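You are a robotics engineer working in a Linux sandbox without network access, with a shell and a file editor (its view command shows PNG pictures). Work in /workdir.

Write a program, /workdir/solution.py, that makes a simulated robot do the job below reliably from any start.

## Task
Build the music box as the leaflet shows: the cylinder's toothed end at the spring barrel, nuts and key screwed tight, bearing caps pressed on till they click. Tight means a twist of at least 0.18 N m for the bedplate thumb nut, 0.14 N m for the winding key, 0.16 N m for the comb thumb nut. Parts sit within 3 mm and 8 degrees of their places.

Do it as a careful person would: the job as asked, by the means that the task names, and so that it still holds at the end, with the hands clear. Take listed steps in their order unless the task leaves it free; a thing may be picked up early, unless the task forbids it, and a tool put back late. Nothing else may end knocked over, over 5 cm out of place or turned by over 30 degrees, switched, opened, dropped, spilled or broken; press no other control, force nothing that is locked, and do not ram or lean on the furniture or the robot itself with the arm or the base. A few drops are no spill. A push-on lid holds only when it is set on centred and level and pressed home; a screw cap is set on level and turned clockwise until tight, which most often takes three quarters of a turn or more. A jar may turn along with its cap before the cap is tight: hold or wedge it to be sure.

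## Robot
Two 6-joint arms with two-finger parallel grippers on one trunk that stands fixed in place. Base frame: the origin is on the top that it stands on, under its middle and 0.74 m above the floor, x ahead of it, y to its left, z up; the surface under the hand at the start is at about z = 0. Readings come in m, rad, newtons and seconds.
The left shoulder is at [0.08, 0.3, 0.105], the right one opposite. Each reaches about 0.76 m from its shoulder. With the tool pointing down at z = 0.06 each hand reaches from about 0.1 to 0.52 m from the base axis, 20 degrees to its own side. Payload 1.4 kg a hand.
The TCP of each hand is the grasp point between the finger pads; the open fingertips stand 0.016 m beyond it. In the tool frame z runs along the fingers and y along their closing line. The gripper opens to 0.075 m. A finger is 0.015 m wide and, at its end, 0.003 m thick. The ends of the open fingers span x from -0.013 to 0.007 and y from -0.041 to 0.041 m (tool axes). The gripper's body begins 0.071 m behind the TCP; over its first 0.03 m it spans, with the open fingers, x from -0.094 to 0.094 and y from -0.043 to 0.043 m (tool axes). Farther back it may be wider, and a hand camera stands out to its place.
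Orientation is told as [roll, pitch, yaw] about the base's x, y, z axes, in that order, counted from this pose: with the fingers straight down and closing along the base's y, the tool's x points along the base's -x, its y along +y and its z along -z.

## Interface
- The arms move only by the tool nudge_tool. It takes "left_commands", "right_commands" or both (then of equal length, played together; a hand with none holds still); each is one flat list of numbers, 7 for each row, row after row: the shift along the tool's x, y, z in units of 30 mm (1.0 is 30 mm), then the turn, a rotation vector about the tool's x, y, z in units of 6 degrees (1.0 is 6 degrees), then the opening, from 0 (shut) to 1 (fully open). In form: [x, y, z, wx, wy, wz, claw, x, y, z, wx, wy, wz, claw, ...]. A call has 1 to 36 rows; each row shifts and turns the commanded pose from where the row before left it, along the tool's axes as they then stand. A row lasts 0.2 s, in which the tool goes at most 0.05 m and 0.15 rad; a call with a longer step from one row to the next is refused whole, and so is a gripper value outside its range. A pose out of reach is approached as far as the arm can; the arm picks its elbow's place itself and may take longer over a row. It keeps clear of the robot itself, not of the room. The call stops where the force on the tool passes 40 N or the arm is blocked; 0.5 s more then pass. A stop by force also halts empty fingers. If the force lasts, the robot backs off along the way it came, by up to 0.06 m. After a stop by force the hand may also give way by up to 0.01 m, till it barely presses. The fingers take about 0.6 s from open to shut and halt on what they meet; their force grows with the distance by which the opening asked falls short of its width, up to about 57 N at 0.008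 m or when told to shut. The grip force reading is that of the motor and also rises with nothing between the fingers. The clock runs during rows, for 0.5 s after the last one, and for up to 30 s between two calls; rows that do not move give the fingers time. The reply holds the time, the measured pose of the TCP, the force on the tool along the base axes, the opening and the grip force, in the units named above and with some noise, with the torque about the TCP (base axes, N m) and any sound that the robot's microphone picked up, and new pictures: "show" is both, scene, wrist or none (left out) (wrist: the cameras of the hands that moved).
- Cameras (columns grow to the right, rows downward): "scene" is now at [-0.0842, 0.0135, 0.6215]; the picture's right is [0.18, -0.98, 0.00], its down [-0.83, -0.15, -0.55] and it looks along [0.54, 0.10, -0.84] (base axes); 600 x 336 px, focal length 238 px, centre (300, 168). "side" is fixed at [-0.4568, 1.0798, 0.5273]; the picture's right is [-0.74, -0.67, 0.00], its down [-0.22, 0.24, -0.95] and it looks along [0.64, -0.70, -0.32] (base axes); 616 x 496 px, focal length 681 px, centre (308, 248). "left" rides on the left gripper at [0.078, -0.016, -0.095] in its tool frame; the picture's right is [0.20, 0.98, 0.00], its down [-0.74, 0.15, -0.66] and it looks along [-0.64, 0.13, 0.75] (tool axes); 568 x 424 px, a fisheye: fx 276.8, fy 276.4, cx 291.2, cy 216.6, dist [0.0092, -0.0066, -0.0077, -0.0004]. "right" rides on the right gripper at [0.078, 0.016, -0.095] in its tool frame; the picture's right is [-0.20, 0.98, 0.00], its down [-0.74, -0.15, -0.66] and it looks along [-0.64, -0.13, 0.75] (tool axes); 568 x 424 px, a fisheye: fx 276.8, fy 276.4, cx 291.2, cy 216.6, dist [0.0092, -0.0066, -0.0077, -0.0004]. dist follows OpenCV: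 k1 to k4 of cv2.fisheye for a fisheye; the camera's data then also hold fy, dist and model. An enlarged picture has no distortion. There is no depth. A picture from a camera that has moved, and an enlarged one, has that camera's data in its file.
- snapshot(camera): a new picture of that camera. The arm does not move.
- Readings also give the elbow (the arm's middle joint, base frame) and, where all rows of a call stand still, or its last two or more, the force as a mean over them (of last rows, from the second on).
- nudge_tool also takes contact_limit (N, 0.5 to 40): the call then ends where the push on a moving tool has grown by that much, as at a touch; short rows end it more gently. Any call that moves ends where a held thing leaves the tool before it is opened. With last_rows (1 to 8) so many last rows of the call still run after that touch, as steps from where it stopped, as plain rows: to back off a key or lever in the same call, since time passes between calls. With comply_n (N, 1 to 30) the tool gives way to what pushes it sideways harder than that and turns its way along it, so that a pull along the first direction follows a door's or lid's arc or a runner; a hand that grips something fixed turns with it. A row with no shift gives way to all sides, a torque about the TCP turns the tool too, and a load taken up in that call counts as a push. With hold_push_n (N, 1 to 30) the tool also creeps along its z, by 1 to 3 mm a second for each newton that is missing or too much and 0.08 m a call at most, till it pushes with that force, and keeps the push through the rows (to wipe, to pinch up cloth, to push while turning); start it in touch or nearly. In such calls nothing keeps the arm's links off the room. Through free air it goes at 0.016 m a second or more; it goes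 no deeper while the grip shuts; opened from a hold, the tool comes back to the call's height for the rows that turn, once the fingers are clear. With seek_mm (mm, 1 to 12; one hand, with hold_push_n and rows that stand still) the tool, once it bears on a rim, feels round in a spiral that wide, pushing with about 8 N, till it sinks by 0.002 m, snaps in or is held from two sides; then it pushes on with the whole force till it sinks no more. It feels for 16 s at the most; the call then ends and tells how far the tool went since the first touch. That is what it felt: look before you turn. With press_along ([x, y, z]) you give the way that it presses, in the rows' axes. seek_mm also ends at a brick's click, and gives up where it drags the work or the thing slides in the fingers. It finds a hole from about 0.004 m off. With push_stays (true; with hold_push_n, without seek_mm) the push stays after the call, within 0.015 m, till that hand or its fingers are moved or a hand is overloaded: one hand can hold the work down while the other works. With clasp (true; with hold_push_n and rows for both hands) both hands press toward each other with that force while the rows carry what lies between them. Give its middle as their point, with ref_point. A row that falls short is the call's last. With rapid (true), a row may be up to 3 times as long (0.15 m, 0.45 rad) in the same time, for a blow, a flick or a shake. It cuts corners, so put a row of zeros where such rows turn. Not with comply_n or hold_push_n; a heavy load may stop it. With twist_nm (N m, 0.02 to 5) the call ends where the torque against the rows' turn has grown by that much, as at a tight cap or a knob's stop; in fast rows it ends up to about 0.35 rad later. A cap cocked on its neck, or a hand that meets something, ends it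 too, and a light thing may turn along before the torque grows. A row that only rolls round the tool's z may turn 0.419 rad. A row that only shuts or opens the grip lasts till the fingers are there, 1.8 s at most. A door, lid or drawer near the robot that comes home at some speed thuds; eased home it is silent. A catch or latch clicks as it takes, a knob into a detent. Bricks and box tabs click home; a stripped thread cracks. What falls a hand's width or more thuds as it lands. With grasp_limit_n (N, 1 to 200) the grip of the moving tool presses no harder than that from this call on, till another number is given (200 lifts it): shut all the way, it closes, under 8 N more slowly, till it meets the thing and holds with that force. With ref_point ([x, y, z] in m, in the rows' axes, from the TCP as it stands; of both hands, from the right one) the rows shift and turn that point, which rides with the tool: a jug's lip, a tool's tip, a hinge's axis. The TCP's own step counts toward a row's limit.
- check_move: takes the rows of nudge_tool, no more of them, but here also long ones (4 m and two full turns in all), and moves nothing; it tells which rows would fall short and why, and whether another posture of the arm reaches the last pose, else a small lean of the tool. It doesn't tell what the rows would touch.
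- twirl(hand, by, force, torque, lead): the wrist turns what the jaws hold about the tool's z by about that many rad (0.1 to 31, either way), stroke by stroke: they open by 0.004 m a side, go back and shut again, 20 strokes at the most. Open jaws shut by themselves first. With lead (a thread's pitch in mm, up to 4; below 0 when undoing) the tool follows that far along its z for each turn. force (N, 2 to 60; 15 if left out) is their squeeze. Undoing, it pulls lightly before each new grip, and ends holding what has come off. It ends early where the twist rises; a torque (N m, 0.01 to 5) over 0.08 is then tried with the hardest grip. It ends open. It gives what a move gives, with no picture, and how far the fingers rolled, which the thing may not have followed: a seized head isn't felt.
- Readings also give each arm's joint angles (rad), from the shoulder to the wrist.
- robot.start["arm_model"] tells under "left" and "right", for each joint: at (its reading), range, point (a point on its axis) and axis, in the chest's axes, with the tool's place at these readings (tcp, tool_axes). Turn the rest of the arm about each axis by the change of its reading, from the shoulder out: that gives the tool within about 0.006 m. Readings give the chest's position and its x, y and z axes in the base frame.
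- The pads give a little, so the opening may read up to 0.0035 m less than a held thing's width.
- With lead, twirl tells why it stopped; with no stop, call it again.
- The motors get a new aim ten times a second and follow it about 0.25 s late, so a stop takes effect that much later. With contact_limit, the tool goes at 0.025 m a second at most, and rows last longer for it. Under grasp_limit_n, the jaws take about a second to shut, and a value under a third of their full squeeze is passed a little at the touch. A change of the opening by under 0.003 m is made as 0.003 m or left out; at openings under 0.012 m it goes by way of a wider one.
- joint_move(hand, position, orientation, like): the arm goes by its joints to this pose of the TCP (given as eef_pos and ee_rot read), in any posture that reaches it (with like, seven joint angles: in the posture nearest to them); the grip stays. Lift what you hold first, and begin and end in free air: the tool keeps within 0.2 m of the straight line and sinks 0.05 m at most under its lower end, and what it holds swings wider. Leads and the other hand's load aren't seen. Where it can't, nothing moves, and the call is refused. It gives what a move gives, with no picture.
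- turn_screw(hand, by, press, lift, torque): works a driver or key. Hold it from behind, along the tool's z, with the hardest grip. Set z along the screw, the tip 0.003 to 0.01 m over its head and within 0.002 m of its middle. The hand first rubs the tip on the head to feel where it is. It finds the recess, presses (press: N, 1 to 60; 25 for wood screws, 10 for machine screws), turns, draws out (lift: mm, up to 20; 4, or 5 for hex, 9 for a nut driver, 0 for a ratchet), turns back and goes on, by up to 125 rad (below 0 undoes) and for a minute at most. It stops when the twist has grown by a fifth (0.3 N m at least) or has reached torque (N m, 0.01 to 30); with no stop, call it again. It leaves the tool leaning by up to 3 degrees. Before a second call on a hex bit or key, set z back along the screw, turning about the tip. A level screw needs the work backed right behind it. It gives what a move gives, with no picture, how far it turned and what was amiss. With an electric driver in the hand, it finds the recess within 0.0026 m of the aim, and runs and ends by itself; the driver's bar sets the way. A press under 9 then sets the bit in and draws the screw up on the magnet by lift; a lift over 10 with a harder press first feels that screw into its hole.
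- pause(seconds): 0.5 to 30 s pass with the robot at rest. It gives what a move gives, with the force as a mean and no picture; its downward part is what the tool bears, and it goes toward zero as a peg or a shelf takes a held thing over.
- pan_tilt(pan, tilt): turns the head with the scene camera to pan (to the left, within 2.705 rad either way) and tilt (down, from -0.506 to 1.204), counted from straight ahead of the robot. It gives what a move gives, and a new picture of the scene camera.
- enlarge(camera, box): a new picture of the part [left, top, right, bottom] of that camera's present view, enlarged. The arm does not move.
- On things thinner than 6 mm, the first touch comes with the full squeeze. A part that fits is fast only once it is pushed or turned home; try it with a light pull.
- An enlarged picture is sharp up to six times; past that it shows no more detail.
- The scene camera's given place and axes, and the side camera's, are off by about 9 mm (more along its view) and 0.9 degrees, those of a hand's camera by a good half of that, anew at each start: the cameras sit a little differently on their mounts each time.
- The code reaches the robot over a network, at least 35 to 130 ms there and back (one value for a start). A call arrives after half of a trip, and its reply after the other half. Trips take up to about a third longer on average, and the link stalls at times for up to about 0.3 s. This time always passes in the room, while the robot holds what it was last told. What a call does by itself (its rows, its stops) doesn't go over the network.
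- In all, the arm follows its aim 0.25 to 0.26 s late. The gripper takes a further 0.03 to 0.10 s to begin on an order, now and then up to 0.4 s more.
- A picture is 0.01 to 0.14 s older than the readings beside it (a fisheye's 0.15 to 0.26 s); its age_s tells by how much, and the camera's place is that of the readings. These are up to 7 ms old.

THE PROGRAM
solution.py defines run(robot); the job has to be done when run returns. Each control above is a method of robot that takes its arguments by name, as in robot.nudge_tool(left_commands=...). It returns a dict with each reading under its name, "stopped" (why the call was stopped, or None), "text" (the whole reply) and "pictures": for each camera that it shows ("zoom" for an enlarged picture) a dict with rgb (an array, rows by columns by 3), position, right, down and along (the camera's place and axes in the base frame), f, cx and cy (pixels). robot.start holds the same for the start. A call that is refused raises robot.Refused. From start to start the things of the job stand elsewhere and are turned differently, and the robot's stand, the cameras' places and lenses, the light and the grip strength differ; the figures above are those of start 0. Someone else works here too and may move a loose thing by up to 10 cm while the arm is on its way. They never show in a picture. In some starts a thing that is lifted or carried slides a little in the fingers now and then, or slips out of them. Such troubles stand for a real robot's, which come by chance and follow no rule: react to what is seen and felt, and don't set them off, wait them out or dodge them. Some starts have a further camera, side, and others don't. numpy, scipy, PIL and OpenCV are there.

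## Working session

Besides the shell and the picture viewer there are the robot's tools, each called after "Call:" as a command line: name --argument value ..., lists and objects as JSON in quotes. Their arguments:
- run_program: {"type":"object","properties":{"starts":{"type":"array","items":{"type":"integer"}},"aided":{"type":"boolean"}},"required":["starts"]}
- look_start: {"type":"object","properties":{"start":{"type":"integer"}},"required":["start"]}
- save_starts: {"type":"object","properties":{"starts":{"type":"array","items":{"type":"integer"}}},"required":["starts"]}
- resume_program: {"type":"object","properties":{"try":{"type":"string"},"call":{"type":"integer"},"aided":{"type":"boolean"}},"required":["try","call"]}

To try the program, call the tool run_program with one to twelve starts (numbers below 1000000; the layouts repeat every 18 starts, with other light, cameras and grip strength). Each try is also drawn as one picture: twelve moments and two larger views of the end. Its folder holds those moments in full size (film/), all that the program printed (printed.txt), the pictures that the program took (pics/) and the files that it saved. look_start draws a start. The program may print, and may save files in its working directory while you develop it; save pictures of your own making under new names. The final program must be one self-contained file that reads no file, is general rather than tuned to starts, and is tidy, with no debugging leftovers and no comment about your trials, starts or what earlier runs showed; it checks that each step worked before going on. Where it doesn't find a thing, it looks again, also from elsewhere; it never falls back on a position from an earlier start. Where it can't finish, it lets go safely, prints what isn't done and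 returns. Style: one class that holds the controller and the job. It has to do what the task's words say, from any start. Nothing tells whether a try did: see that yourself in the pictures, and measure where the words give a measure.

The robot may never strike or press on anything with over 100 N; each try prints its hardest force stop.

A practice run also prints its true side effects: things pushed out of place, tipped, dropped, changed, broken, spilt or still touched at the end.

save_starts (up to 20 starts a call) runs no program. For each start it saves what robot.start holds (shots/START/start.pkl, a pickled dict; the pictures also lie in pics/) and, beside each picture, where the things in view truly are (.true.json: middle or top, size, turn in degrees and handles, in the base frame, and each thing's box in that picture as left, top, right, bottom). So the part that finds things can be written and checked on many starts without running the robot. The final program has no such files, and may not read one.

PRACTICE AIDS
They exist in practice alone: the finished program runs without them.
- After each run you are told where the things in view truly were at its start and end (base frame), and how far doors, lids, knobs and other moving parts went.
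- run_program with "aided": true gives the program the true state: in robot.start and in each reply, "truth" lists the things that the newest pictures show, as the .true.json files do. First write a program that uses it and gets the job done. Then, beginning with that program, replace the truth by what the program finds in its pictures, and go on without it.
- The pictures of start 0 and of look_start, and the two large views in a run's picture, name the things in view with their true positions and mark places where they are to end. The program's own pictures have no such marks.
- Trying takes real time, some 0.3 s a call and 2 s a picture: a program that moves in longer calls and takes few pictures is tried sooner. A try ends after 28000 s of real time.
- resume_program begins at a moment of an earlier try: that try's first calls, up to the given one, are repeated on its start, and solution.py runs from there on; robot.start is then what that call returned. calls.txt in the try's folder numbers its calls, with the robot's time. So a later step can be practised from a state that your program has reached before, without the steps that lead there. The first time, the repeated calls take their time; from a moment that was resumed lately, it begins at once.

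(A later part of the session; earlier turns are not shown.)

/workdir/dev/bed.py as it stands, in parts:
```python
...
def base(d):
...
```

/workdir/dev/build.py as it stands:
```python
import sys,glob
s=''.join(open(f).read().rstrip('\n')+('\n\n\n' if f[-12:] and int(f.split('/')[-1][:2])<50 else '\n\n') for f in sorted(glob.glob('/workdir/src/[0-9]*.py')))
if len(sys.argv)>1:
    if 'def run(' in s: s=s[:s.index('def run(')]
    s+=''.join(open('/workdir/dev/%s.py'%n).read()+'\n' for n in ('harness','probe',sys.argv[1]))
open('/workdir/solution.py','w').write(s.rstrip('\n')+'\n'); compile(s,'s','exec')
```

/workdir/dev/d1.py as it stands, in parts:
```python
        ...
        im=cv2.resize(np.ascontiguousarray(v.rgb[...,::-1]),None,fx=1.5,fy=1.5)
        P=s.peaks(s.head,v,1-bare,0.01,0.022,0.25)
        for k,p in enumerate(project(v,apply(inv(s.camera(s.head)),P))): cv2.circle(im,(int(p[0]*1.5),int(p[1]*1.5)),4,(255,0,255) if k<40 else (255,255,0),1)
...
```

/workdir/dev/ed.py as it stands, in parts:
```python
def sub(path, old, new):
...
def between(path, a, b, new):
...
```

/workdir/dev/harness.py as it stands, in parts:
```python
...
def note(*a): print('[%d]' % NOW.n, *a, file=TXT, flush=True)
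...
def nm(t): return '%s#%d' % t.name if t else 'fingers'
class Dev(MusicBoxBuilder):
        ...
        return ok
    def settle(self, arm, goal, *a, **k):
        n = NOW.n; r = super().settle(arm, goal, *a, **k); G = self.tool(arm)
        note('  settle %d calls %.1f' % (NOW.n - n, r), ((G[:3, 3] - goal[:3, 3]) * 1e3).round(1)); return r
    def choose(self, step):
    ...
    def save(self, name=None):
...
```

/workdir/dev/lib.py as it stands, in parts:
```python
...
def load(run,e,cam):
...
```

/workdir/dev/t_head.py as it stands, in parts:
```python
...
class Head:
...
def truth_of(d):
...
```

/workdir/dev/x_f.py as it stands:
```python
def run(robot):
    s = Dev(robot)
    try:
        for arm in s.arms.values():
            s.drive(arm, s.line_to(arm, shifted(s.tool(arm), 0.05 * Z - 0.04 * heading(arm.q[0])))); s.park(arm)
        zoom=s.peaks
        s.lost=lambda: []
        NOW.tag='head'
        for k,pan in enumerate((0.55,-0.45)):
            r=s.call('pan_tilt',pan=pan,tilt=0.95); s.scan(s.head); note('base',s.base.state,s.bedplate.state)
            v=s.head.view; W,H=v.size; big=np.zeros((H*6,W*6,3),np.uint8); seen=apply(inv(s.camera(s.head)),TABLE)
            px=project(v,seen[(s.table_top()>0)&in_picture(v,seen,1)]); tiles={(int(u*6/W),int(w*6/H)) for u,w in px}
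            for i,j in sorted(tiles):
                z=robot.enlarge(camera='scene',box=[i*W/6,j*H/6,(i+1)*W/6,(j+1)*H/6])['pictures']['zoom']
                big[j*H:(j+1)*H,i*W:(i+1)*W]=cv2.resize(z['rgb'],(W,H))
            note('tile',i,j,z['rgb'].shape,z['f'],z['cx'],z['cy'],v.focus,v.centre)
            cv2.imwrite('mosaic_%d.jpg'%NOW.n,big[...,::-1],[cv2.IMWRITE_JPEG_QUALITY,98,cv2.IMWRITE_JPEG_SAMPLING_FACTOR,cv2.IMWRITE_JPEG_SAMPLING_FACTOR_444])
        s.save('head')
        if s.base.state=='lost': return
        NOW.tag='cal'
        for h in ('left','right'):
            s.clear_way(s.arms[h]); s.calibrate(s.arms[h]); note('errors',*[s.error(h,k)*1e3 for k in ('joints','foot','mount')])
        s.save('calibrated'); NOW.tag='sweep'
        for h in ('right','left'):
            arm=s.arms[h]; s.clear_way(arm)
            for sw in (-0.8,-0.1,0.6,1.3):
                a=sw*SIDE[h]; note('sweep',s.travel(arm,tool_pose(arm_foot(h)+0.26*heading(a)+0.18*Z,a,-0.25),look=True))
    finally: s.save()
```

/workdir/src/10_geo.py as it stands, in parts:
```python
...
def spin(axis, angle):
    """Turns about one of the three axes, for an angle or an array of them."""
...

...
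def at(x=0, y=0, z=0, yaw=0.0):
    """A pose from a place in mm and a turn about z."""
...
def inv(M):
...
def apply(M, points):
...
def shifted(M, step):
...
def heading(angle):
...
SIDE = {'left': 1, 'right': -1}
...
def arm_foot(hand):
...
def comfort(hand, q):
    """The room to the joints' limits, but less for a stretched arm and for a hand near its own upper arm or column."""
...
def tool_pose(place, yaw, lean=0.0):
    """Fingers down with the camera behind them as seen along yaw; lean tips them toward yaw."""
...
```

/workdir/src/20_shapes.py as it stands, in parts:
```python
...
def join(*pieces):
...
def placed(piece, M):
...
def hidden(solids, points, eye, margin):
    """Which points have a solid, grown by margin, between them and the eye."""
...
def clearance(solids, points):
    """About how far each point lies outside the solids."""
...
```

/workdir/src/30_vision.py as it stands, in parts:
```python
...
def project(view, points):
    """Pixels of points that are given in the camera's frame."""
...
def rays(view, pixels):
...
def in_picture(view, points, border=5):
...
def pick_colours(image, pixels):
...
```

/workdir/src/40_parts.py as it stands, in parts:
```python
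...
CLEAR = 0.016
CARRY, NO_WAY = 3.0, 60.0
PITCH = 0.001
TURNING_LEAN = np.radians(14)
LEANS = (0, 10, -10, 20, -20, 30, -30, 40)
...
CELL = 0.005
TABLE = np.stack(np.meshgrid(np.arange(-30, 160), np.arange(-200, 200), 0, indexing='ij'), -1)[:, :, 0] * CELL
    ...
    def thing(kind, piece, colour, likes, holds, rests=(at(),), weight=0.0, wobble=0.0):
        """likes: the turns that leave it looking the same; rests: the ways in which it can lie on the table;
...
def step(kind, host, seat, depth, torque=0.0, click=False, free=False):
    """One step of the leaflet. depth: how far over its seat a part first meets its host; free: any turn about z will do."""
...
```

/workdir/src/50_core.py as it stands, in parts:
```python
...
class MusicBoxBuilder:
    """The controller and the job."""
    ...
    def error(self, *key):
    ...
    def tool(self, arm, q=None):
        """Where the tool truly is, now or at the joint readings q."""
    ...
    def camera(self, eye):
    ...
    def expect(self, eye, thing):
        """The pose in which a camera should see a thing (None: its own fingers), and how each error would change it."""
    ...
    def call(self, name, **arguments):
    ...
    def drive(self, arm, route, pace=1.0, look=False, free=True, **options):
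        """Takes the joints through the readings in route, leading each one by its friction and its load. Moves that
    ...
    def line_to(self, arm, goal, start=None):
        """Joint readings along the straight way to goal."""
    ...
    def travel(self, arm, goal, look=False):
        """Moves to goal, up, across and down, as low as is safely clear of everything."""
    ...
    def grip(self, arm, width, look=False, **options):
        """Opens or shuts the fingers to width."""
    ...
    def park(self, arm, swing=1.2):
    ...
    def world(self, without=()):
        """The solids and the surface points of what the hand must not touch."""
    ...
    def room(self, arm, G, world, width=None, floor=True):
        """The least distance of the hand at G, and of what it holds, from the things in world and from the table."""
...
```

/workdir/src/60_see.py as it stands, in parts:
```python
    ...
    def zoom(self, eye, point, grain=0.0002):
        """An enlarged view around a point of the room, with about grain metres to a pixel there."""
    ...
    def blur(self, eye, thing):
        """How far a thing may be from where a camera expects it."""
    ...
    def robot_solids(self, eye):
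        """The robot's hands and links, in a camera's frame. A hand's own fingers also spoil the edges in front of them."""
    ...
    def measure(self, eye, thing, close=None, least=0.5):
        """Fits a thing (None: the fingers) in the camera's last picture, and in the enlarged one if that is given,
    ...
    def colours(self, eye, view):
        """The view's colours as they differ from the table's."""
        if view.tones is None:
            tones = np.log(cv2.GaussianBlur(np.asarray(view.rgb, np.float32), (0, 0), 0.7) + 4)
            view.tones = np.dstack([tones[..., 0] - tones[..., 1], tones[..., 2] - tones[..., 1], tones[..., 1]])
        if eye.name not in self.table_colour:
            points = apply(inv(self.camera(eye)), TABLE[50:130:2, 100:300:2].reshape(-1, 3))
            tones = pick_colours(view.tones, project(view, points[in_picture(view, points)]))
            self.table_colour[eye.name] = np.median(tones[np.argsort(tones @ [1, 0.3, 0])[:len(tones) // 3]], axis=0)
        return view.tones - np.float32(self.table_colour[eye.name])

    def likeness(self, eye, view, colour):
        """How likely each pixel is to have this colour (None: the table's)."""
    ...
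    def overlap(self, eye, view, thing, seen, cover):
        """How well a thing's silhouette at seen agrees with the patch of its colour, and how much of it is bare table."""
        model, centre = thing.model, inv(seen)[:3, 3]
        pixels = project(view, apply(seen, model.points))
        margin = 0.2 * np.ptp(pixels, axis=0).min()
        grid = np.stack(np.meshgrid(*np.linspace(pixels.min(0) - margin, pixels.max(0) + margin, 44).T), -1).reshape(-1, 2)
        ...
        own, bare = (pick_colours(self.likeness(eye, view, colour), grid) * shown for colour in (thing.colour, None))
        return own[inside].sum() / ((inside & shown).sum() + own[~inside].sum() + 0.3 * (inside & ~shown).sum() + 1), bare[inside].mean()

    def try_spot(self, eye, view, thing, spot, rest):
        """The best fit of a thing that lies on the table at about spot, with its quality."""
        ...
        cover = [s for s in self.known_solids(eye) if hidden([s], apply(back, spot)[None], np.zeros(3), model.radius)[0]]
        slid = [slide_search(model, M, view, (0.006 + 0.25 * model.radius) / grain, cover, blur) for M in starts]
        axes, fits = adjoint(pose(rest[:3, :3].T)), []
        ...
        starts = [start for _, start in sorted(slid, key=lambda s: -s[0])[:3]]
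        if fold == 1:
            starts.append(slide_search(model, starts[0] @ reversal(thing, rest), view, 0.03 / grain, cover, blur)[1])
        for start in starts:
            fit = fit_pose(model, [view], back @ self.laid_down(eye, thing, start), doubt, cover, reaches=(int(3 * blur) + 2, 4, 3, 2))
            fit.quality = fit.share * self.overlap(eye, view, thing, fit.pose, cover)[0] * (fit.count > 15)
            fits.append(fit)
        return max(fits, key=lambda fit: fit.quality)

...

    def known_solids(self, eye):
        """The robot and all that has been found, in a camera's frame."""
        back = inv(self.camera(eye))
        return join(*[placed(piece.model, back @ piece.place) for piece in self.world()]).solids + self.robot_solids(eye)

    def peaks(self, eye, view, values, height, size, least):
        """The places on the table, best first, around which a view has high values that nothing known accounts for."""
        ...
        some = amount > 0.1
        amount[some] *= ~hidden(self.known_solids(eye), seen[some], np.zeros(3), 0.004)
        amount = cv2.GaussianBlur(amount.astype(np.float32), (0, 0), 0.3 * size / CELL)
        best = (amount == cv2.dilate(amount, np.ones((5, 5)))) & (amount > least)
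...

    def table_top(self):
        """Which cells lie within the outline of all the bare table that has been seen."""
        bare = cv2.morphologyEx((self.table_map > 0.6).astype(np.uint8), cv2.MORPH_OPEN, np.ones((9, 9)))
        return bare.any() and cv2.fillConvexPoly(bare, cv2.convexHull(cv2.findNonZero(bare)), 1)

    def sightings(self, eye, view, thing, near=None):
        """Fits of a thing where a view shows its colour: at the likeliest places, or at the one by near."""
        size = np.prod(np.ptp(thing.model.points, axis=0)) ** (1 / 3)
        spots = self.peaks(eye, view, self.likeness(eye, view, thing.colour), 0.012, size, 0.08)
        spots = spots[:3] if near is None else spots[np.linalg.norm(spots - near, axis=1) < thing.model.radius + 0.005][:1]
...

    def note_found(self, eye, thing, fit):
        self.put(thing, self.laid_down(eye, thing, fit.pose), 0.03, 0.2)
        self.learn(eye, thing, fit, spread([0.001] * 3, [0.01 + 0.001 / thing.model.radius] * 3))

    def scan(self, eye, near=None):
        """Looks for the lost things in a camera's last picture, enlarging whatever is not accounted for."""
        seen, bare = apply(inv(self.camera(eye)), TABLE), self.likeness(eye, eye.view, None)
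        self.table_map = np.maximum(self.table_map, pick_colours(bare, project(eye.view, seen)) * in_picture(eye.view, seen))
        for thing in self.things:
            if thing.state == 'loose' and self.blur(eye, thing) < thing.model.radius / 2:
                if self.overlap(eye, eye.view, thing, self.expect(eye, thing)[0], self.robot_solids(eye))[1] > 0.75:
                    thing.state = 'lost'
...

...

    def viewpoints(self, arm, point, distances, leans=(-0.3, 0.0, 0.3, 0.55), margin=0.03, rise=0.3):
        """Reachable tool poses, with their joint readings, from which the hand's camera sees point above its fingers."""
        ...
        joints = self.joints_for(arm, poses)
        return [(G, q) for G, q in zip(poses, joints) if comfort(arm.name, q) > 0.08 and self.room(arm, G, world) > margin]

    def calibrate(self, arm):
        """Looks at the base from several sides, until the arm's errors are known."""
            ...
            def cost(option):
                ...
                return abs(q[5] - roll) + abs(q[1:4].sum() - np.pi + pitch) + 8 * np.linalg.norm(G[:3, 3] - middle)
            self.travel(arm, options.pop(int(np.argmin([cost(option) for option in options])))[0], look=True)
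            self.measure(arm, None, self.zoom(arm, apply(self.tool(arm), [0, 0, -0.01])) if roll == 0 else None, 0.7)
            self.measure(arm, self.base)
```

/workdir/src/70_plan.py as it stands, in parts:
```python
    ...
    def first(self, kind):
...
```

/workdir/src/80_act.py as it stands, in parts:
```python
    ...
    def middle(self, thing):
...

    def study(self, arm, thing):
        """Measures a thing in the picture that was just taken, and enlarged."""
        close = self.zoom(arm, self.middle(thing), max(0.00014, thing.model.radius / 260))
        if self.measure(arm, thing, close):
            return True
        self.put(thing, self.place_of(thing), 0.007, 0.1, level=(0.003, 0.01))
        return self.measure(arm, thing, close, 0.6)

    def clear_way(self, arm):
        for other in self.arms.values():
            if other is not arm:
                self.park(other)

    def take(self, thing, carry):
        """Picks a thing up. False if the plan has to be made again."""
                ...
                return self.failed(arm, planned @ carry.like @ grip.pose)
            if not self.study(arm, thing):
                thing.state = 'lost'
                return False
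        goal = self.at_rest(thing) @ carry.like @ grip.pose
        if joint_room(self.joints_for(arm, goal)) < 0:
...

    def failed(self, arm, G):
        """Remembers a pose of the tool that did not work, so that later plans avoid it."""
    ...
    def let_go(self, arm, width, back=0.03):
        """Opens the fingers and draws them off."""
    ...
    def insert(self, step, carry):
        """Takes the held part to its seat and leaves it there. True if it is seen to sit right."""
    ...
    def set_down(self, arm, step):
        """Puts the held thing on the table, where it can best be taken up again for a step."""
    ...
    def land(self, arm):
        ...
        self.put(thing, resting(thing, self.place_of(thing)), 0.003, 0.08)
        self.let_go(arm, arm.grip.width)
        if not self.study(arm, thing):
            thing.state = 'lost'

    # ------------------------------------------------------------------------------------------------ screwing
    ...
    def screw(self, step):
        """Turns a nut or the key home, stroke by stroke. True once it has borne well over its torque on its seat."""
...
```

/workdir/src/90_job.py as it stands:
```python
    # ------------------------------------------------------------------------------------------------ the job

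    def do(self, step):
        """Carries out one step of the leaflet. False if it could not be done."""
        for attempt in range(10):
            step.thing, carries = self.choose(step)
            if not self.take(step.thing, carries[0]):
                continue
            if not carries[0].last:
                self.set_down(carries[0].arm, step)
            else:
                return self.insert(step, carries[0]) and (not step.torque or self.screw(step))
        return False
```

View /workdir/dev/m1.png

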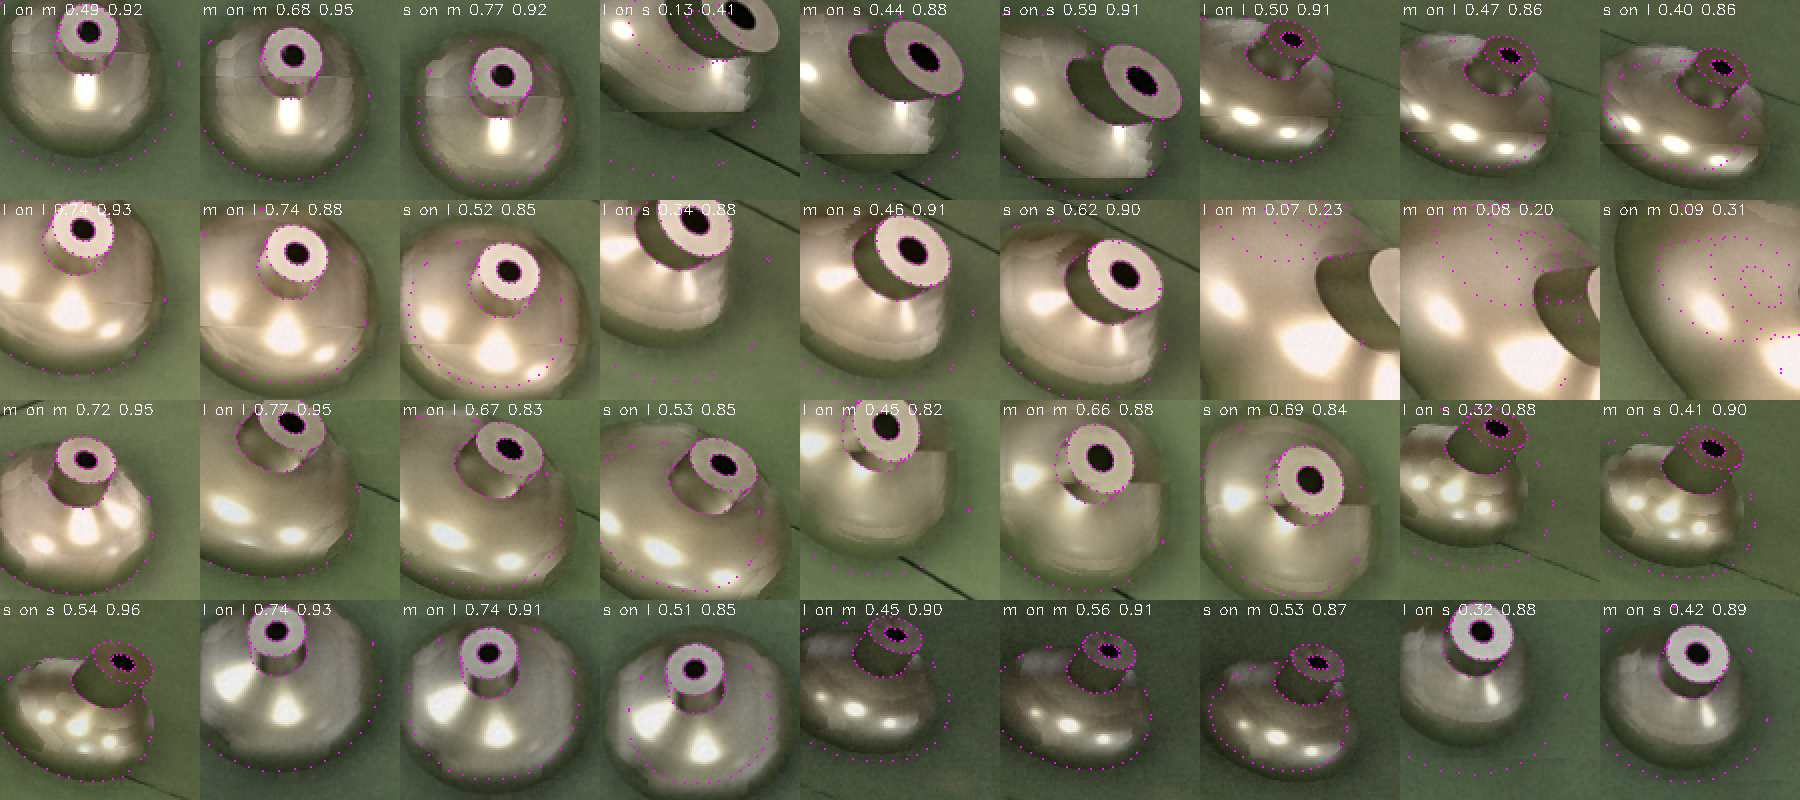

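```bash
cd /workdir && cat > dev/d2.py <<'E'
import sys; exec(open('/workdir/dev/t_head.py').read().split("if __name__")[0])
def parts(self, eye, view, thing, seen, cover):
        model, centre = thing.model, inv(seen)[:3, 3]
        pixels = project(view, apply(seen, model.points))
        margin = 0.2 * np.ptp(pixels, axis=0).min()
        grid = np.stack(np.meshgrid(*np.linspace(pixels.min(0) - margin, pixels.max(0) + margin, 44).T), -1).reshape(-1, 2)
        sights = rays(view, grid) * (np.linalg.norm(centre) + model.radius)
        inside = hidden(model.solids, apply(inv(seen), sights), centre, 0)
        own, bare = (pick_colours(self.likeness(eye, view, colour), grid) for colour in (thing.colour, None))
        return own[inside].mean(), own[~inside].sum()/inside.sum()
for d in sorted(glob.glob('/workdir/runs/038_start1*')):
    r=Head(d); s=MusicBoxBuilder(r); s.lost=lambda: []; T=truth_of(d)
    for pan in range(2):
        s.call('pan_tilt'); s.scan(s.head)
        for t in T:
            if 'bell' in t['kind'] and in_picture(s.head.view,apply(inv(s.camera(s.head)),t['centre']),25) and not hidden(s.robot_solids(s.head),apply(inv(s.camera(s.head)),[t['centre']]),np.zeros(3),0.02)[0]:
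                v=s.zoom(s.head,t['centre'],0.0005); o=[]
                sp=s.peaks(s.head,v,s.likeness(s.head,v,'steel'),0.012,0.035,0.08); sp=sp[np.linalg.norm(sp-t['centre'],axis=1).argmin()]
                f=s.try_spot(s.head,v,s.first('middle bell'),sp,at())
                for k in ('small','middle','large'):
                    th=s.first(k+' bell'); a,b=parts(s,s.head,v,th,f.pose,[]); o.append('%.2f/%.2f q4=%.2f'%(a,b,a/(1+4*b)))
                print(d[-3:],pan,t['kind'][0],'%.2f'%f.share,*o,sep='  ')
E
python3 dev/d2.py
```

```text
108  0  l  0.86  0.73/0.43 q4=0.27  0.77/0.15 q4=0.48  0.69/0.02 q4=0.64
108  0  m  0.95  0.93/0.10 q4=0.66  0.72/0.01 q4=0.71  0.53/0.01 q4=0.51
108  0  s  0.88  0.67/0.02 q4=0.63  0.50/0.01 q4=0.49  0.39/0.01 q4=0.38
108  1  l  0.49  0.80/0.49 q4=0.27  0.83/0.17 q4=0.50  0.78/0.01 q4=0.75
108  1  m  0.95  0.94/0.12 q4=0.63  0.75/0.00 q4=0.74  0.56/0.01 q4=0.54
108  1  s  0.92  0.66/0.01 q4=0.64  0.50/0.00 q4=0.49  0.39/0.00 q4=0.39
109  0  l  0.87  0.95/0.54 q4=0.30  0.95/0.13 q4=0.63  0.80/0.01 q4=0.78
109  0  s  0.91  0.69/0.01 q4=0.66  0.51/0.01 q4=0.50  0.39/0.02 q4=0.36
109  1  l  0.87  0.95/0.55 q4=0.30  0.95/0.13 q4=0.63  0.81/0.01 q4=0.79
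109  1  s  0.92  0.64/0.02 q4=0.60  0.47/0.01 q4=0.46  0.35/0.01 q4=0.34
110  0  l  0.83  0.93/0.49 q4=0.31  0.93/0.15 q4=0.58  0.83/0.01 q4=0.79
110  0  m  0.88  0.94/0.14 q4=0.60  0.76/0.01 q4=0.72  0.57/0.03 q4=0.51
110  0  s  0.90  0.58/0.01 q4=0.55  0.46/0.00 q4=0.45  0.36/0.00 q4=0.36
110  1  l  0.74  0.94/0.49 q4=0.31  0.94/0.15 q4=0.59  0.83/0.01 q4=0.80
110  1  m  0.89  0.94/0.14 q4=0.60  0.75/0.01 q4=0.73  0.56/0.02 q4=0.53
110  1  s  0.90  0.51/0.01 q4=0.49  0.40/0.00 q4=0.39  0.31/0.01 q4=0.31
111  0  l  0.92  0.94/0.58 q4=0.28  0.94/0.17 q4=0.57  0.81/0.02 q4=0.76
111  0  m  0.91  0.69/0.13 q4=0.45  0.63/0.02 q4=0.59  0.51/0.01 q4=0.48
111  0  s  0.90  0.67/0.01 q4=0.64  0.48/0.00 q4=0.47  0.36/0.01 q4=0.35
111  1  l  0.80  0.94/0.56 q4=0.29  0.95/0.17 q4=0.56  0.82/0.02 q4=0.76
111  1  m  0.93  0.66/0.15 q4=0.42  0.61/0.02 q4=0.56  0.49/0.01 q4=0.47
111  1  s  0.93  0.67/0.01 q4=0.64  0.48/0.00 q4=0.47  0.36/0.00 q4=0.36
112  0  l  0.79  0.94/0.57 q4=0.29  0.95/0.19 q4=0.54  0.84/0.02 q4=0.79
112  0  m  0.92  0.94/0.14 q4=0.60  0.77/0.01 q4=0.75  0.57/0.01 q4=0.55
112  0  s  0.92  0.71/0.02 q4=0.67  0.52/0.01 q4=0.50  0.38/0.01 q4=0.37
112  1  l  0.84  0.95/0.57 q4=0.29  0.95/0.18 q4=0.55  0.84/0.02 q4=0.79
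112  1  m  0.92  0.94/0.16 q4=0.58  0.78/0.01 q4=0.76  0.58/0.01 q4=0.56
112  1  s  0.93  0.67/0.01 q4=0.64  0.49/0.01 q4=0.48  0.37/0.02 q4=0.34
113  0  l  0.91  0.95/0.67 q4=0.26  0.95/0.20 q4=0.52  0.86/0.01 q4=0.83
113  0  m  0.80  0.93/0.18 q4=0.55  0.81/0.01 q4=0.78  0.61/0.01 q4=0.60
113  0  s  0.94  0.71/0.01 q4=0.68  0.51/0.00 q4=0.50  0.37/0.01 q4=0.37
113  1  l  0.91  0.95/0.60 q4=0.28  0.95/0.16 q4=0.58  0.82/0.00 q4=0.81
113  1  m  0.85  0.93/0.16 q4=0.57  0.80/0.01 q4=0.78  0.59/0.01 q4=0.58
113  1  s  0.91  0.72/0.01 q4=0.70  0.52/0.00 q4=0.51  0.40/0.01 q4=0.39
114  0  l  0.90  0.95/0.55 q4=0.30  0.94/0.15 q4=0.60  0.81/0.01 q4=0.77
114  0  m  0.91  0.93/0.12 q4=0.62  0.75/0.00 q4=0.74  0.56/0.01 q4=0.55
114  0  s  0.90  0.63/0.01 q4=0.59  0.47/0.01 q4=0.46  0.35/0.01 q4=0.35
114  1  l  0.85  0.94/0.54 q4=0.30  0.95/0.16 q4=0.58  0.82/0.01 q4=0.78
114  1  m  0.92  0.94/0.12 q4=0.64  0.75/0.00 q4=0.74  0.56/0.01 q4=0.54
114  1  s  0.91  0.65/0.02 q4=0.61  0.49/0.00 q4=0.48  0.36/0.00 q4=0.36
115  0  l  0.89  0.94/0.51 q4=0.31  0.94/0.14 q4=0.60  0.82/0.01 q4=0.77
115  0  m  0.93  0.87/0.13 q4=0.57  0.76/0.01 q4=0.72  0.60/0.01 q4=0.58
115  0  s  0.33  0.50/0.24 q4=0.26  0.43/0.15 q4=0.27  0.36/0.10 q4=0.26
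115  1  l  0.77  0.95/0.48 q4=0.32  0.94/0.13 q4=0.63  0.79/0.01 q4=0.78
115  1  m  0.92  0.86/0.12 q4=0.58  0.73/0.01 q4=0.69  0.57/0.01 q4=0.55
115  1  s  0.87  0.67/0.01 q4=0.64  0.52/0.01 q4=0.50  0.40/0.01 q4=0.39
116  0  l  0.89  0.95/0.61 q4=0.28  0.96/0.20 q4=0.54  0.86/0.01 q4=0.82
116  0  m  0.87  0.94/0.17 q4=0.56  0.80/0.00 q4=0.78  0.59/0.01 q4=0.58
116  0  s  0.95  0.64/0.01 q4=0.61  0.48/0.00 q4=0.47  0.36/0.22 q4=0.19
116  1  l  0.86  0.95/0.65 q4=0.26  0.95/0.22 q4=0.51  0.86/0.02 q4=0.80
116  1  m  0.87  0.95/0.19 q4=0.54  0.82/0.00 q4=0.80  0.61/0.01 q4=0.59
116  1  s  0.95  0.69/0.01 q4=0.65  0.51/0.00 q4=0.51  0.38/0.00 q4=0.37
```

```bash
cd /workdir && cat > /tmp/e1.py <<'E'
import sys; sys.path.insert(0,'/workdir/dev')
from ed import *
print(open('/workdir/dev/ed.py').read())
f='src/60_see.py'
sub(f,"TABLE[50:130:2, 100:300:2]","TABLE[40:130:2, 60:340:2]")
sub(f,"""        return own[inside].sum() / ((inside & shown).sum() + own[~inside].sum() + 0.3 * (inside & ~shown).sum() + 1), bare[inside].mean()
""","""        spill = own[~inside].sum() * (4 if 'bell' in thing.kind else 1)
        return own[inside].sum() / ((inside & shown).sum() + spill + 0.3 * (inside & ~shown).sum() + 1), bare[inside].mean()

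    def wrong_way(self, eye, view, thing, seen):
        \"\"\"Whether a cylinder shows its black disc at the other end; its outline is nearly the same both ways.\"\"\"
        ring, black = spin(0, np.arange(12) * np.pi / 6) @ [0.054, 0.015, 0], self.likeness(eye, view, 'black')
        right, left = (pick_colours(black, project(view, apply(seen, ring * [side, 1, 1]))).mean() for side in (1, -1))
        return thing.kind == 'cylinder' and left > right
""")
sub(f,"""            fit.quality = fit.share * self.overlap(eye, view, thing, fit.pose, cover)[0] * (fit.count > 15)
""","""            fit.quality = fit.share * self.overlap(eye, view, thing, fit.pose, cover)[0] * (fit.count > 15)
            fit.quality *= 0.5 if self.wrong_way(eye, view, thing, fit.pose) else 1
""")
sub(f,"""        if fold == 1:
            starts.append""","""        if fold == 1:
            starts.append""")
sub(f,"np.zeros(3), 0.004)\n        amount = cv2.Gauss","np.zeros(3), 0.012 if eye is self.head else 0.005)\n        amount = cv2.Gauss")
sub(f,"""        \"\"\"Which cells lie within the outline of all the bare table that has been seen.\"\"\"
        bare = cv2.morphologyEx((self.table_map > 0.6).astype(np.uint8), cv2.MORPH_OPEN, np.ones((9, 9)))
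        return bare.any() and cv2.fillConvexPoly(bare, cv2.convexHull(cv2.findNonZero(bare)), 1)
""","""        \"\"\"Which cells lie well within the outline of all the bare table that has been seen.\"\"\"
        bare = cv2.morphologyEx((self.table_map > 0.6).astype(np.uint8), cv2.MORPH_OPEN, np.ones((9, 9)))
        return bare.any() and cv2.erode(cv2.fillConvexPoly(bare, cv2.convexHull(cv2.findNonZero(bare)), 1), np.ones((7, 7)))
""")
between(f,"    def scan(self","    def viewpoints",'''    def in_sight(self, eye, thing):
        """Whether a camera's last picture should show a thing well."""
        seen = apply(inv(self.camera(eye)), self.middle(thing)[None])
        return (in_picture(eye.view, seen, 25)[0] and (eye is self.head or np.linalg.norm(seen) < 0.45)
                and not hidden(self.known_solids(eye, [thing]), seen, np.zeros(3), 0.01)[0])

    def recheck(self, eye):
        """Measures the loose things whose place a camera knows only roughly, and gives up those that have gone."""
        for thing in self.things:
            if thing.state == 'loose' and self.in_sight(eye, thing):
                rough = self.blur(eye, thing) > 0.007
                if not (rough and self.measure(eye, thing, self.zoom(eye, self.middle(thing), 0.0005), 0.6)):
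                    if self.overlap(eye, eye.view, thing, self.expect(eye, thing)[0], self.robot_solids(eye))[1] > 0.75:
                        thing.state = 'lost'

    def scan(self, eye):
        """Looks for the lost things in a camera's last picture, enlarging whatever is not accounted for."""
        seen, bare = apply(inv(self.camera(eye)), TABLE), self.likeness(eye, eye.view, None)
        self.table_map = np.maximum(self.table_map, pick_colours(bare, project(eye.view, seen)) * in_picture(eye.view, seen))
        self.recheck(eye)
        for thing in (self.base, self.bedplate):
            if thing.state == 'lost':
                fit = max(self.sightings(eye, eye.view, thing), key=lambda fit: fit.quality, default=None)
                if fit and fit.quality > GOOD_FIT:
                    self.note_found(eye, thing, fit)
        lost, found = [thing for thing in self.lost() if thing is not self.bedplate], []
        if not lost or self.base.state == 'lost':
            return
        for blob in self.peaks(eye, eye.view, 1 - bare, 0.01, 0.022, 0.25)[:40]:
            if any(clearance(solids, blob) < 0.012 for solids, _ in found):
                continue
            close = self.zoom(eye, blob, 0.0005)
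            fits = {kind: fit for kind in {thing.kind for thing in lost}
                    for fit in sorted(self.sightings(eye, close, self.first(kind), blob), key=lambda fit: fit.quality)}
            kind = max(fits, key=lambda kind: fits[kind].quality, default=None)
            if kind and fits[kind].quality > GOOD_FIT:
                found.append((placed(self.first(kind).model, self.camera(eye) @ fits[kind].pose).solids, fits))
        qualities = np.array([[fits[thing.kind].quality if thing.kind in fits else 0 for thing in lost] for _, fits in found])
        for row, column in zip(*linear_sum_assignment(qualities.reshape(-1, len(lost)) ** 2, True)):
            if qualities[row, column] > max(GOOD_FIT, 0.85 * qualities[row].max()):
                self.note_found(eye, lost[column], found[row][1][lost[column].kind])

    def lost(self):
        return [thing for thing in self.things if thing.state == 'lost']

    def looks(self):
        """Takes one picture of the table after another, each from somewhere else, and gives the camera each time."""
        for swings, pans in (((1.3, 0.6), (0.55, -0.45)), ((-0.1, -0.9), (0.9, 0.05, -0.8)), ((1.7, 1.0, 0.3, -0.5), (0.3,))):
            for arm in self.arms.values():
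                self.park(arm)
            for pan in pans:
                self.call('pan_tilt', pan=pan, tilt=0.95)
                yield self.head
            for arm in self.arms.values():
                self.clear_way(arm)
                for swing, lean in itertools.product(np.multiply(swings, SIDE[arm.name]), (0.4, -0.25)):
                    arm.opening = 1.0
                    if self.travel(arm, tool_pose(arm_foot(arm.name) + (0.29 + 0.1 * lean) * heading(swing) + 0.17 * Z, swing, lean), True):
                        yield arm

    def find(self, things):
        """Looks round until none of the things is lost. False if some are not found."""
        looks = self.looks()
        while any(thing.state == 'lost' for thing in things):
            eye = next(looks, None)
            if eye is None:
                return False
            self.scan(eye)
        return True

''')
sub(f,'''    def known_solids(self, eye):
        """The robot and all that has been found, in a camera's frame."""
        back = inv(self.camera(eye))
        return join(*[placed(piece.model, back @ piece.place) for piece in self.world()])''','''    def known_solids(self, eye, without=()):
        """The robot and all that has been found, in a camera's frame."""
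        back = inv(self.camera(eye))
        return join(*[placed(piece.model, back @ piece.place) for piece in self.world(without)])''')
sub(f,'''            self.travel(arm, options.pop(int(np.argmin([cost(option) for option in options])))[0], look=True)
            self.measure(arm, None, self.zoom(arm, apply(self.tool(arm), [0, 0, -0.01])) if roll == 0 else None, 0.7)
            self.measure(arm, self.base)
''','''            if options and self.travel(arm, options.pop(int(np.argmin([cost(option) for option in options])))[0], look=True):
                self.measure(arm, None, self.zoom(arm, apply(self.tool(arm), [0, 0, -0.01])) if roll == 0 else None, 0.7)
                if self.measure(arm, self.base):
                    self.scan(arm)
''')
sub('src/40_parts.py',"CARRY, NO_WAY = 3.0, 60.0\n","CARRY, NO_WAY = 3.0, 60.0\nGOOD_FIT = 0.35\n")
E
python3 /tmp/e1.py && grep -n "fold" src/60_see.py
```

```text
def sub(path, old, new):
    path='/workdir/src/'+path if not path.startswith(('src','dev','/')) else path
    s=open(path).read(); assert s.count(old)==1,(path,old,s.count(old)); open(path,'w').write(s.replace(old,new))
def between(path, a, b, new):
    path='/workdir/src/'+path if not path.startswith(('src','dev','/')) else path
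    s=open(path).read(); i=s.index(a); j=s.index(b,i) if b else len(s); open(path,'w').write(s[:i]+new+s[j:])

117:        fold = (thing.likes[:, :3, :3] @ rest[2, :3] @ rest[2, :3] > 0.999).sum()
118:        count = int(2 * np.pi * model.radius / (3 * blur * grain * fold)) + 1
120:                  for yaw in np.arange(count) * 2 * np.pi / fold / count]
126:        if fold == 1:
```

```bash
cd /workdir && cat > /tmp/e2.py <<'E'
import sys; sys.path.insert(0,'/workdir/dev')
from ed import *
f='src/80_act.py'
between(f,"    def study(self","    def clear_way",'''    def study(self, arm, thing):
        """Measures a loose thing in the picture that was just taken, and enlarged. If it is not as expected, it is
        looked for afresh in that picture."""
        close = self.zoom(arm, self.middle(thing), max(0.00014, thing.model.radius / 260))
        if self.measure(arm, thing, close, 0.55) and not self.wrong_way(arm, close, thing, self.expect(arm, thing)[0]):
            return True
        thing.state = 'lost'
        self.scan(arm)
        return False

''')
sub(f,'''            if not self.study(arm, thing):
                thing.state = 'lost'
                return False
        goal = self.at_rest''','''            if not self.study(arm, thing):
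                return self.failed(arm, planned @ carry.like @ grip.pose)
        goal = self.at_rest''')
sub(f,'''        self.let_go(arm, arm.grip.width)
        if not self.study(arm, thing):
            thing.state = 'lost'
''','''        self.let_go(arm, arm.grip.width)
        self.study(arm, thing)
''')
sub('src/60_see.py',"if comfort(arm.name, q) > 0.08 and self.room(arm, G, world) > margin]","\n                if G[2, 3] > 0.1 and comfort(arm.name, q) > 0.08 and self.room(arm, G, world) > margin]")
sub('src/60_see.py',"zip(poses, joints) \n","zip(poses, joints)\n")
open('src/90_job.py','w').write('''    # ------------------------------------------------------------------------------------------------ the job

    def survey(self):
        """Finds the base, learns the errors of both arms by it, and looks for the parts."""
        for arm in self.arms.values():
            self.drive(arm, self.line_to(arm, shifted(self.tool(arm), 0.05 * Z - 0.04 * heading(arm.q[0]))))
        if not self.find([self.base]):
            return False
        for arm in self.arms.values():
            self.clear_way(arm)
            self.calibrate(arm)
        return self.find(self.things)

    def do(self, step):
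        """Carries out one step of the leaflet. False if it could not be done."""
        for attempt in range(10):
            step.thing, carries = self.choose(step)
            if not self.take(step.thing, carries[0]):
                continue
            if not carries[0].last:
                self.set_down(carries[0].arm, step)
            else:
                return self.insert(step, carries[0]) and (not step.torque or self.screw(step))
        return False
''')
sub('dev/harness.py',"    def settle(self","""    def note_found(self, eye, thing, fit):
        super().note_found(eye, thing, fit); note('FOUND', eye.name, nm(thing), '%.2f' % fit.quality, self.middle(thing)[:2] * 100)
    def recheck(self, eye):
        a = self.lost(); super().recheck(eye)
        for t in self.lost():
            if not any(t is x for x in a): note('GONE', eye.name, nm(t))
    def travel(self, arm, goal, *a, **k):
        r = super().travel(arm, goal, *a, **k)
        if not r: note('TRAVEL FAILED', arm.name, goal[:3, 3] * 100)
        return r
    def settle(self""")
open('dev/x_g.py','w').write('''def run(robot):
    s = Dev(robot)
    try:
        ok = s.survey(); note('SURVEY', ok, [nm(t) for t in s.lost()])
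        for h in SIDE: note('errors',*[s.error(h,k)*1e3 for k in ('joints','foot','mount')])
        s.save('surveyed')
    finally: s.save()
''')
E
python3 /tmp/e2.py && python3 dev/build.py x_g && python3 dev/t_head.py 038_start109 038_start111 038_start113 038_start114
```

```text
109 0 15s 22 loose ['LOST governor', 'LOST comb nut', 'LOST middle bell']
109 1 18s 35 loose ['LOST middle bell']
111 0 21s 31 loose ['LOST barrel', 'LOST key', 'LOST cap', 'LOST bedplate nut', 'LOST cap']
111 1 25s 45 loose ['LOST barrel', 'LOST key', 'LOST cap', 'LOST cap']
113 0 29s 40 loose ['LOST bedplate', 'LOST cylinder', 'LOST comb', 'LOST governor', 'LOST barrel', 'LOST fan', 'LOST key', 'LOST bedplate nut', 'LOST cap', 'LOST comb nut', 'LOST bedplate nut', 'LOST cap', 'LOST comb nut', 'LOST large bell', 'LOST middle bell', 'LOST small bell']
113 1 49s 69 loose ['LOST bedplate', 'LOST barrel', 'LOST key', 'LOST bedplate nut', 'LOST cap', 'LOST bedplate nut', 'LOST cap']
114 0 20s 29 loose ['LOST barrel', 'LOST cap', 'LOST cap']
114 1 22s 40 loose ['LOST barrel', 'LOST cap', 'LOST cap']
```

```bash
cd /workdir && python3 dev/d1.py 038_start113 038_start109 && python3 - <<'E'
import pickle
R=pickle.load(open('/tmp/rec_038_start109.pkl','rb'))
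print([(r[0],r[1],round(r[2],2),round(r[3],2)) for r in R if r[5]=='113' and (r[0]==r[1] or r[0]=='base')][:30])
print([(r[0],r[1],round(r[2],2),round(r[3],2)) for r in R if r[5]=='109' and 'bell' in r[1] and 'bell' in r[0]])
E
```

```text
161
29
24
27
[('base', 'none', np.float64(0.44), np.float64(0.64)), ('base', 'none', np.float64(0.05), np.float64(0.29)), ('base', 'none', np.float64(0.05), np.float64(0.3)), ('comb', 'comb', np.float64(0.79), np.float64(0.96)), ('cylinder', 'cylinder', np.float64(0.57), np.float64(0.84)), ('large bell', 'large bell', np.float64(0.7), np.float64(0.88)), ('middle bell', 'middle bell', np.float64(0.66), np.float64(0.86)), ('comb nut', 'comb nut', np.float64(0.8), np.float64(0.91)), ('small bell', 'small bell', np.float64(0.63), np.float64(0.91)), ('comb nut', 'comb nut', np.float64(0.72), np.float64(0.81)), ('governor', 'governor', np.float64(0.53), np.float64(0.91)), ('fan', 'fan', np.float64(0.75), np.float64(0.92))]
[('small bell', 'large bell', np.float64(0.26), np.float64(0.85)), ('large bell', 'large bell', np.float64(0.72), np.float64(0.93)), ('middle bell', 'large bell', np.float64(0.56), np.float64(0.88)), ('small bell', 'small bell', np.float64(0.6), np.float64(0.9)), ('large bell', 'small bell', np.float64(0.32), np.float64(0.88)), ('middle bell', 'small bell', np.float64(0.45), np.float64(0.91)), ('middle bell', 'middle bell', np.float64(0.13), np.float64(0.29))]
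```

View /workdir/dev/m1.png

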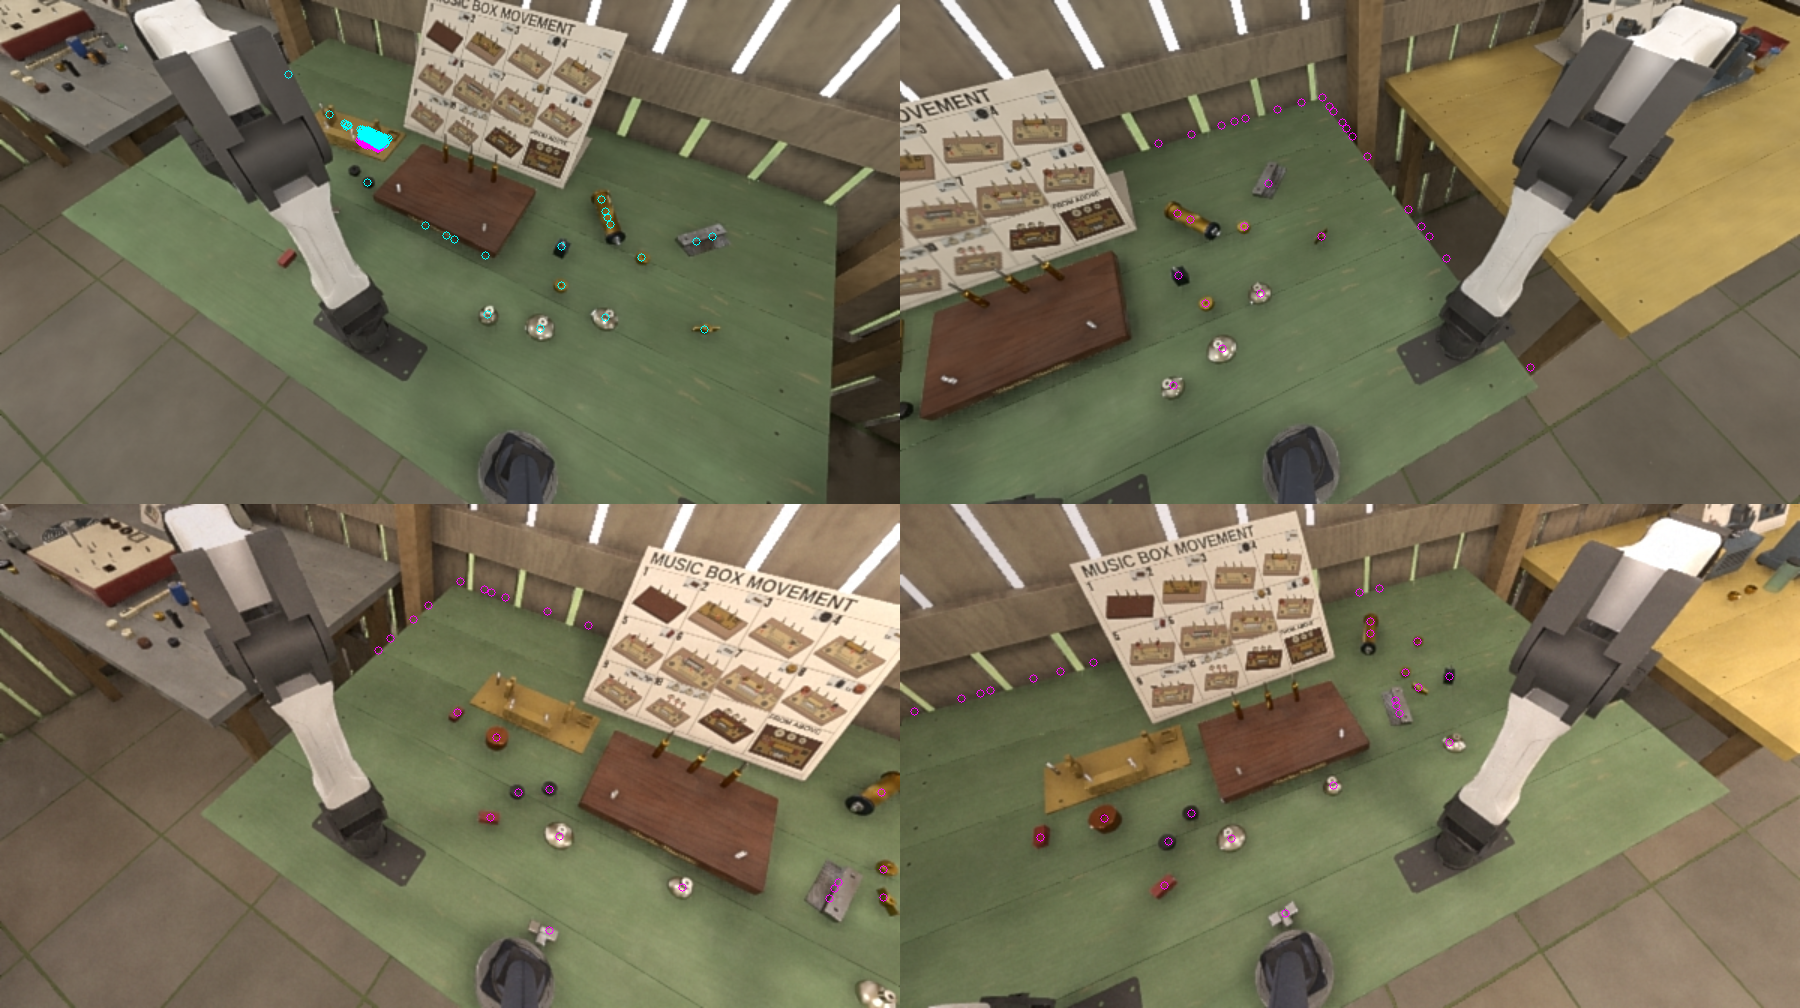

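```bash
cd /workdir && cat > /tmp/e3.py <<'E'
import sys; sys.path.insert(0,'/workdir/dev')
from ed import *
f='src/60_see.py'
between(f,"    def peaks(self","    def table_top",'''    def peaks(self, eye, view, values, size, least):
        """The places on the table, best first, at which a view has a patch of high values that nothing known accounts for."""
        cells = TABLE + 0.011 * Z
        seen = apply(inv(self.camera(eye)), cells)
        amount = np.float32(pick_colours(values, project(view, seen)) * in_picture(view, seen, 2))
        some = amount > 0.1
        amount[some] *= ~hidden(self.known_solids(eye), seen[some], np.zeros(3), 0.012 if eye is self.head else 0.005)
        middle, around = (cv2.GaussianBlur(amount, (0, 0), share * size / CELL) for share in (0.3, 1.2))
        amount = (middle - 1.4 * around) * self.table_top()
        best = (amount == cv2.dilate(amount, np.ones((7, 7)))) & (amount > least)
        return cells[best][np.argsort(-amount[best])]

''')
sub(f,"thing.colour), 0.012, size, 0.08)","thing.colour), size, 0.06)")
sub(f,"1 - bare, 0.01, 0.022, 0.25)","1 - bare, 0.022, 0.18)")
sub(f,"(0.006 + 0.25 * model.radius) / grain","min(0.008 + 0.4 * model.radius, 0.05) / grain")
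sub('dev/d1.py',"1-bare,0.01,0.022,0.25","1-bare,0.022,0.18")
E
python3 /tmp/e3.py && python3 dev/build.py x_g && (python3 dev/t_head.py 038_start10 038_start110 038_start111 > /tmp/o1 & python3 dev/t_head.py '038_start11[2-6]' > /tmp/o2; wait; cat /tmp/o1 /tmp/o2 | grep -v "^... 0")
```

```text
108 1 15s 21 loose ['LOST cap']
109 1 20s 30 loose []
110 1 14s 15 loose ['LOST barrel', 'LOST key', 'LOST cap', 'LOST cap']
111 1 28s 45 loose ['LOST barrel', 'LOST key', 'LOST cap']
112 1 21s 30 loose ['LOST barrel', 'LOST cap', 'LOST bedplate nut', 'LOST cap']
113 1 16s 28 loose ['LOST barrel', 'LOST key', 'LOST cap', 'LOST bedplate nut', 'LOST cap']
114 1 22s 31 loose ['LOST barrel', 'LOST cap', 'LOST cap']
115 1 15s 21 loose []
116 1 15s 22 loose ['LOST bedplate', 'LOST barrel', 'LOST cap', 'LOST bedplate nut', 'LOST cap']
```

Call:
run_program --starts '[116]'

```text
start 116: the program ran to its end; ended at 75 s after 105 calls; force stops 0; side effects: none; picture: runs/039_start116/film.png
truly, at the start (base frame, m): bedplate middle [0.383, 0.711, 0.026], turned 93.0 degrees; spring barrel middle [0.181, 0.799, 0.012], turned -66.0 degrees; pinned cylinder middle [0.377, 0.07, 0.018], turned -80.0 degrees; steel comb middle [0.537, -0.026, 0.006], turned -51.0 degrees; governor middle [0.147, 0.265, 0.024], turned -101.0 degrees; governor fan middle [0.238, -0.134, 0.007], turned -123.0 degrees; large bell middle [0.294, -0.033, 0.013], turned 14.0 degrees; middle bell middle [0.233, 0.123, 0.013], turned 78.0 degrees; small bell middle [0.296, 0.036, 0.013], turned -18.0 degrees; bedplate thumb nut middle [0.33, 0.519, 0.009], turned -120.0 degrees; bedplate thumb nut middle [0.283, 0.63, 0.009], turned 68.0 degrees; winding key middle [-0.007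, 0.459, 0.007], turned 8.0 degrees; bearing cap middle [0.117, 0.495, 0.008], turned 137.0 degrees; bearing cap middle [0.24, 0.759, 0.008], turned 17.0 degrees; comb thumb nut middle [0.444, -0.004, 0.009], turned 73.0 degrees; comb thumb nut middle [0.245, -0.184, 0.009], turned 73.0 degrees
truly, at the end (base frame, m): bedplate middle [0.383, 0.711, 0.026], turned 93.0 degrees; spring barrel middle [0.181, 0.799, 0.012], turned -66.0 degrees; pinned cylinder middle [0.377, 0.07, 0.018], turned -80.0 degrees; steel comb middle [0.537, -0.026, 0.006], turned -51.0 degrees; governor middle [0.147, 0.265, 0.024], turned -101.0 degrees; governor fan middle [0.238, -0.134, 0.007], turned -123.0 degrees; large bell middle [0.294, -0.033, 0.013], turned 14.0 degrees; middle bell middle [0.233, 0.123, 0.013], turned 78.0 degrees; small bell middle [0.296, 0.036, 0.013], turned -18.0 degrees; bedplate thumb nut middle [0.33, 0.519, 0.009], turned -120.0 degrees; bedplate thumb nut middle [0.283, 0.63, 0.009], turned 68.0 degrees; winding key middle [-0.007, 0.459, 0.007], turned 8.0 degrees; bearing cap middle [0.117, 0.495, 0.008], turned 137.0 degrees; bearing cap middle [0.24, 0.759, 0.008], turned 17.0 degrees; comb thumb nut middle [0.444, -0.004, 0.009], turned 73.0 degrees; comb thumb nut middle [0.245, -0.184, 0.009], turned 73.0 degrees
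```

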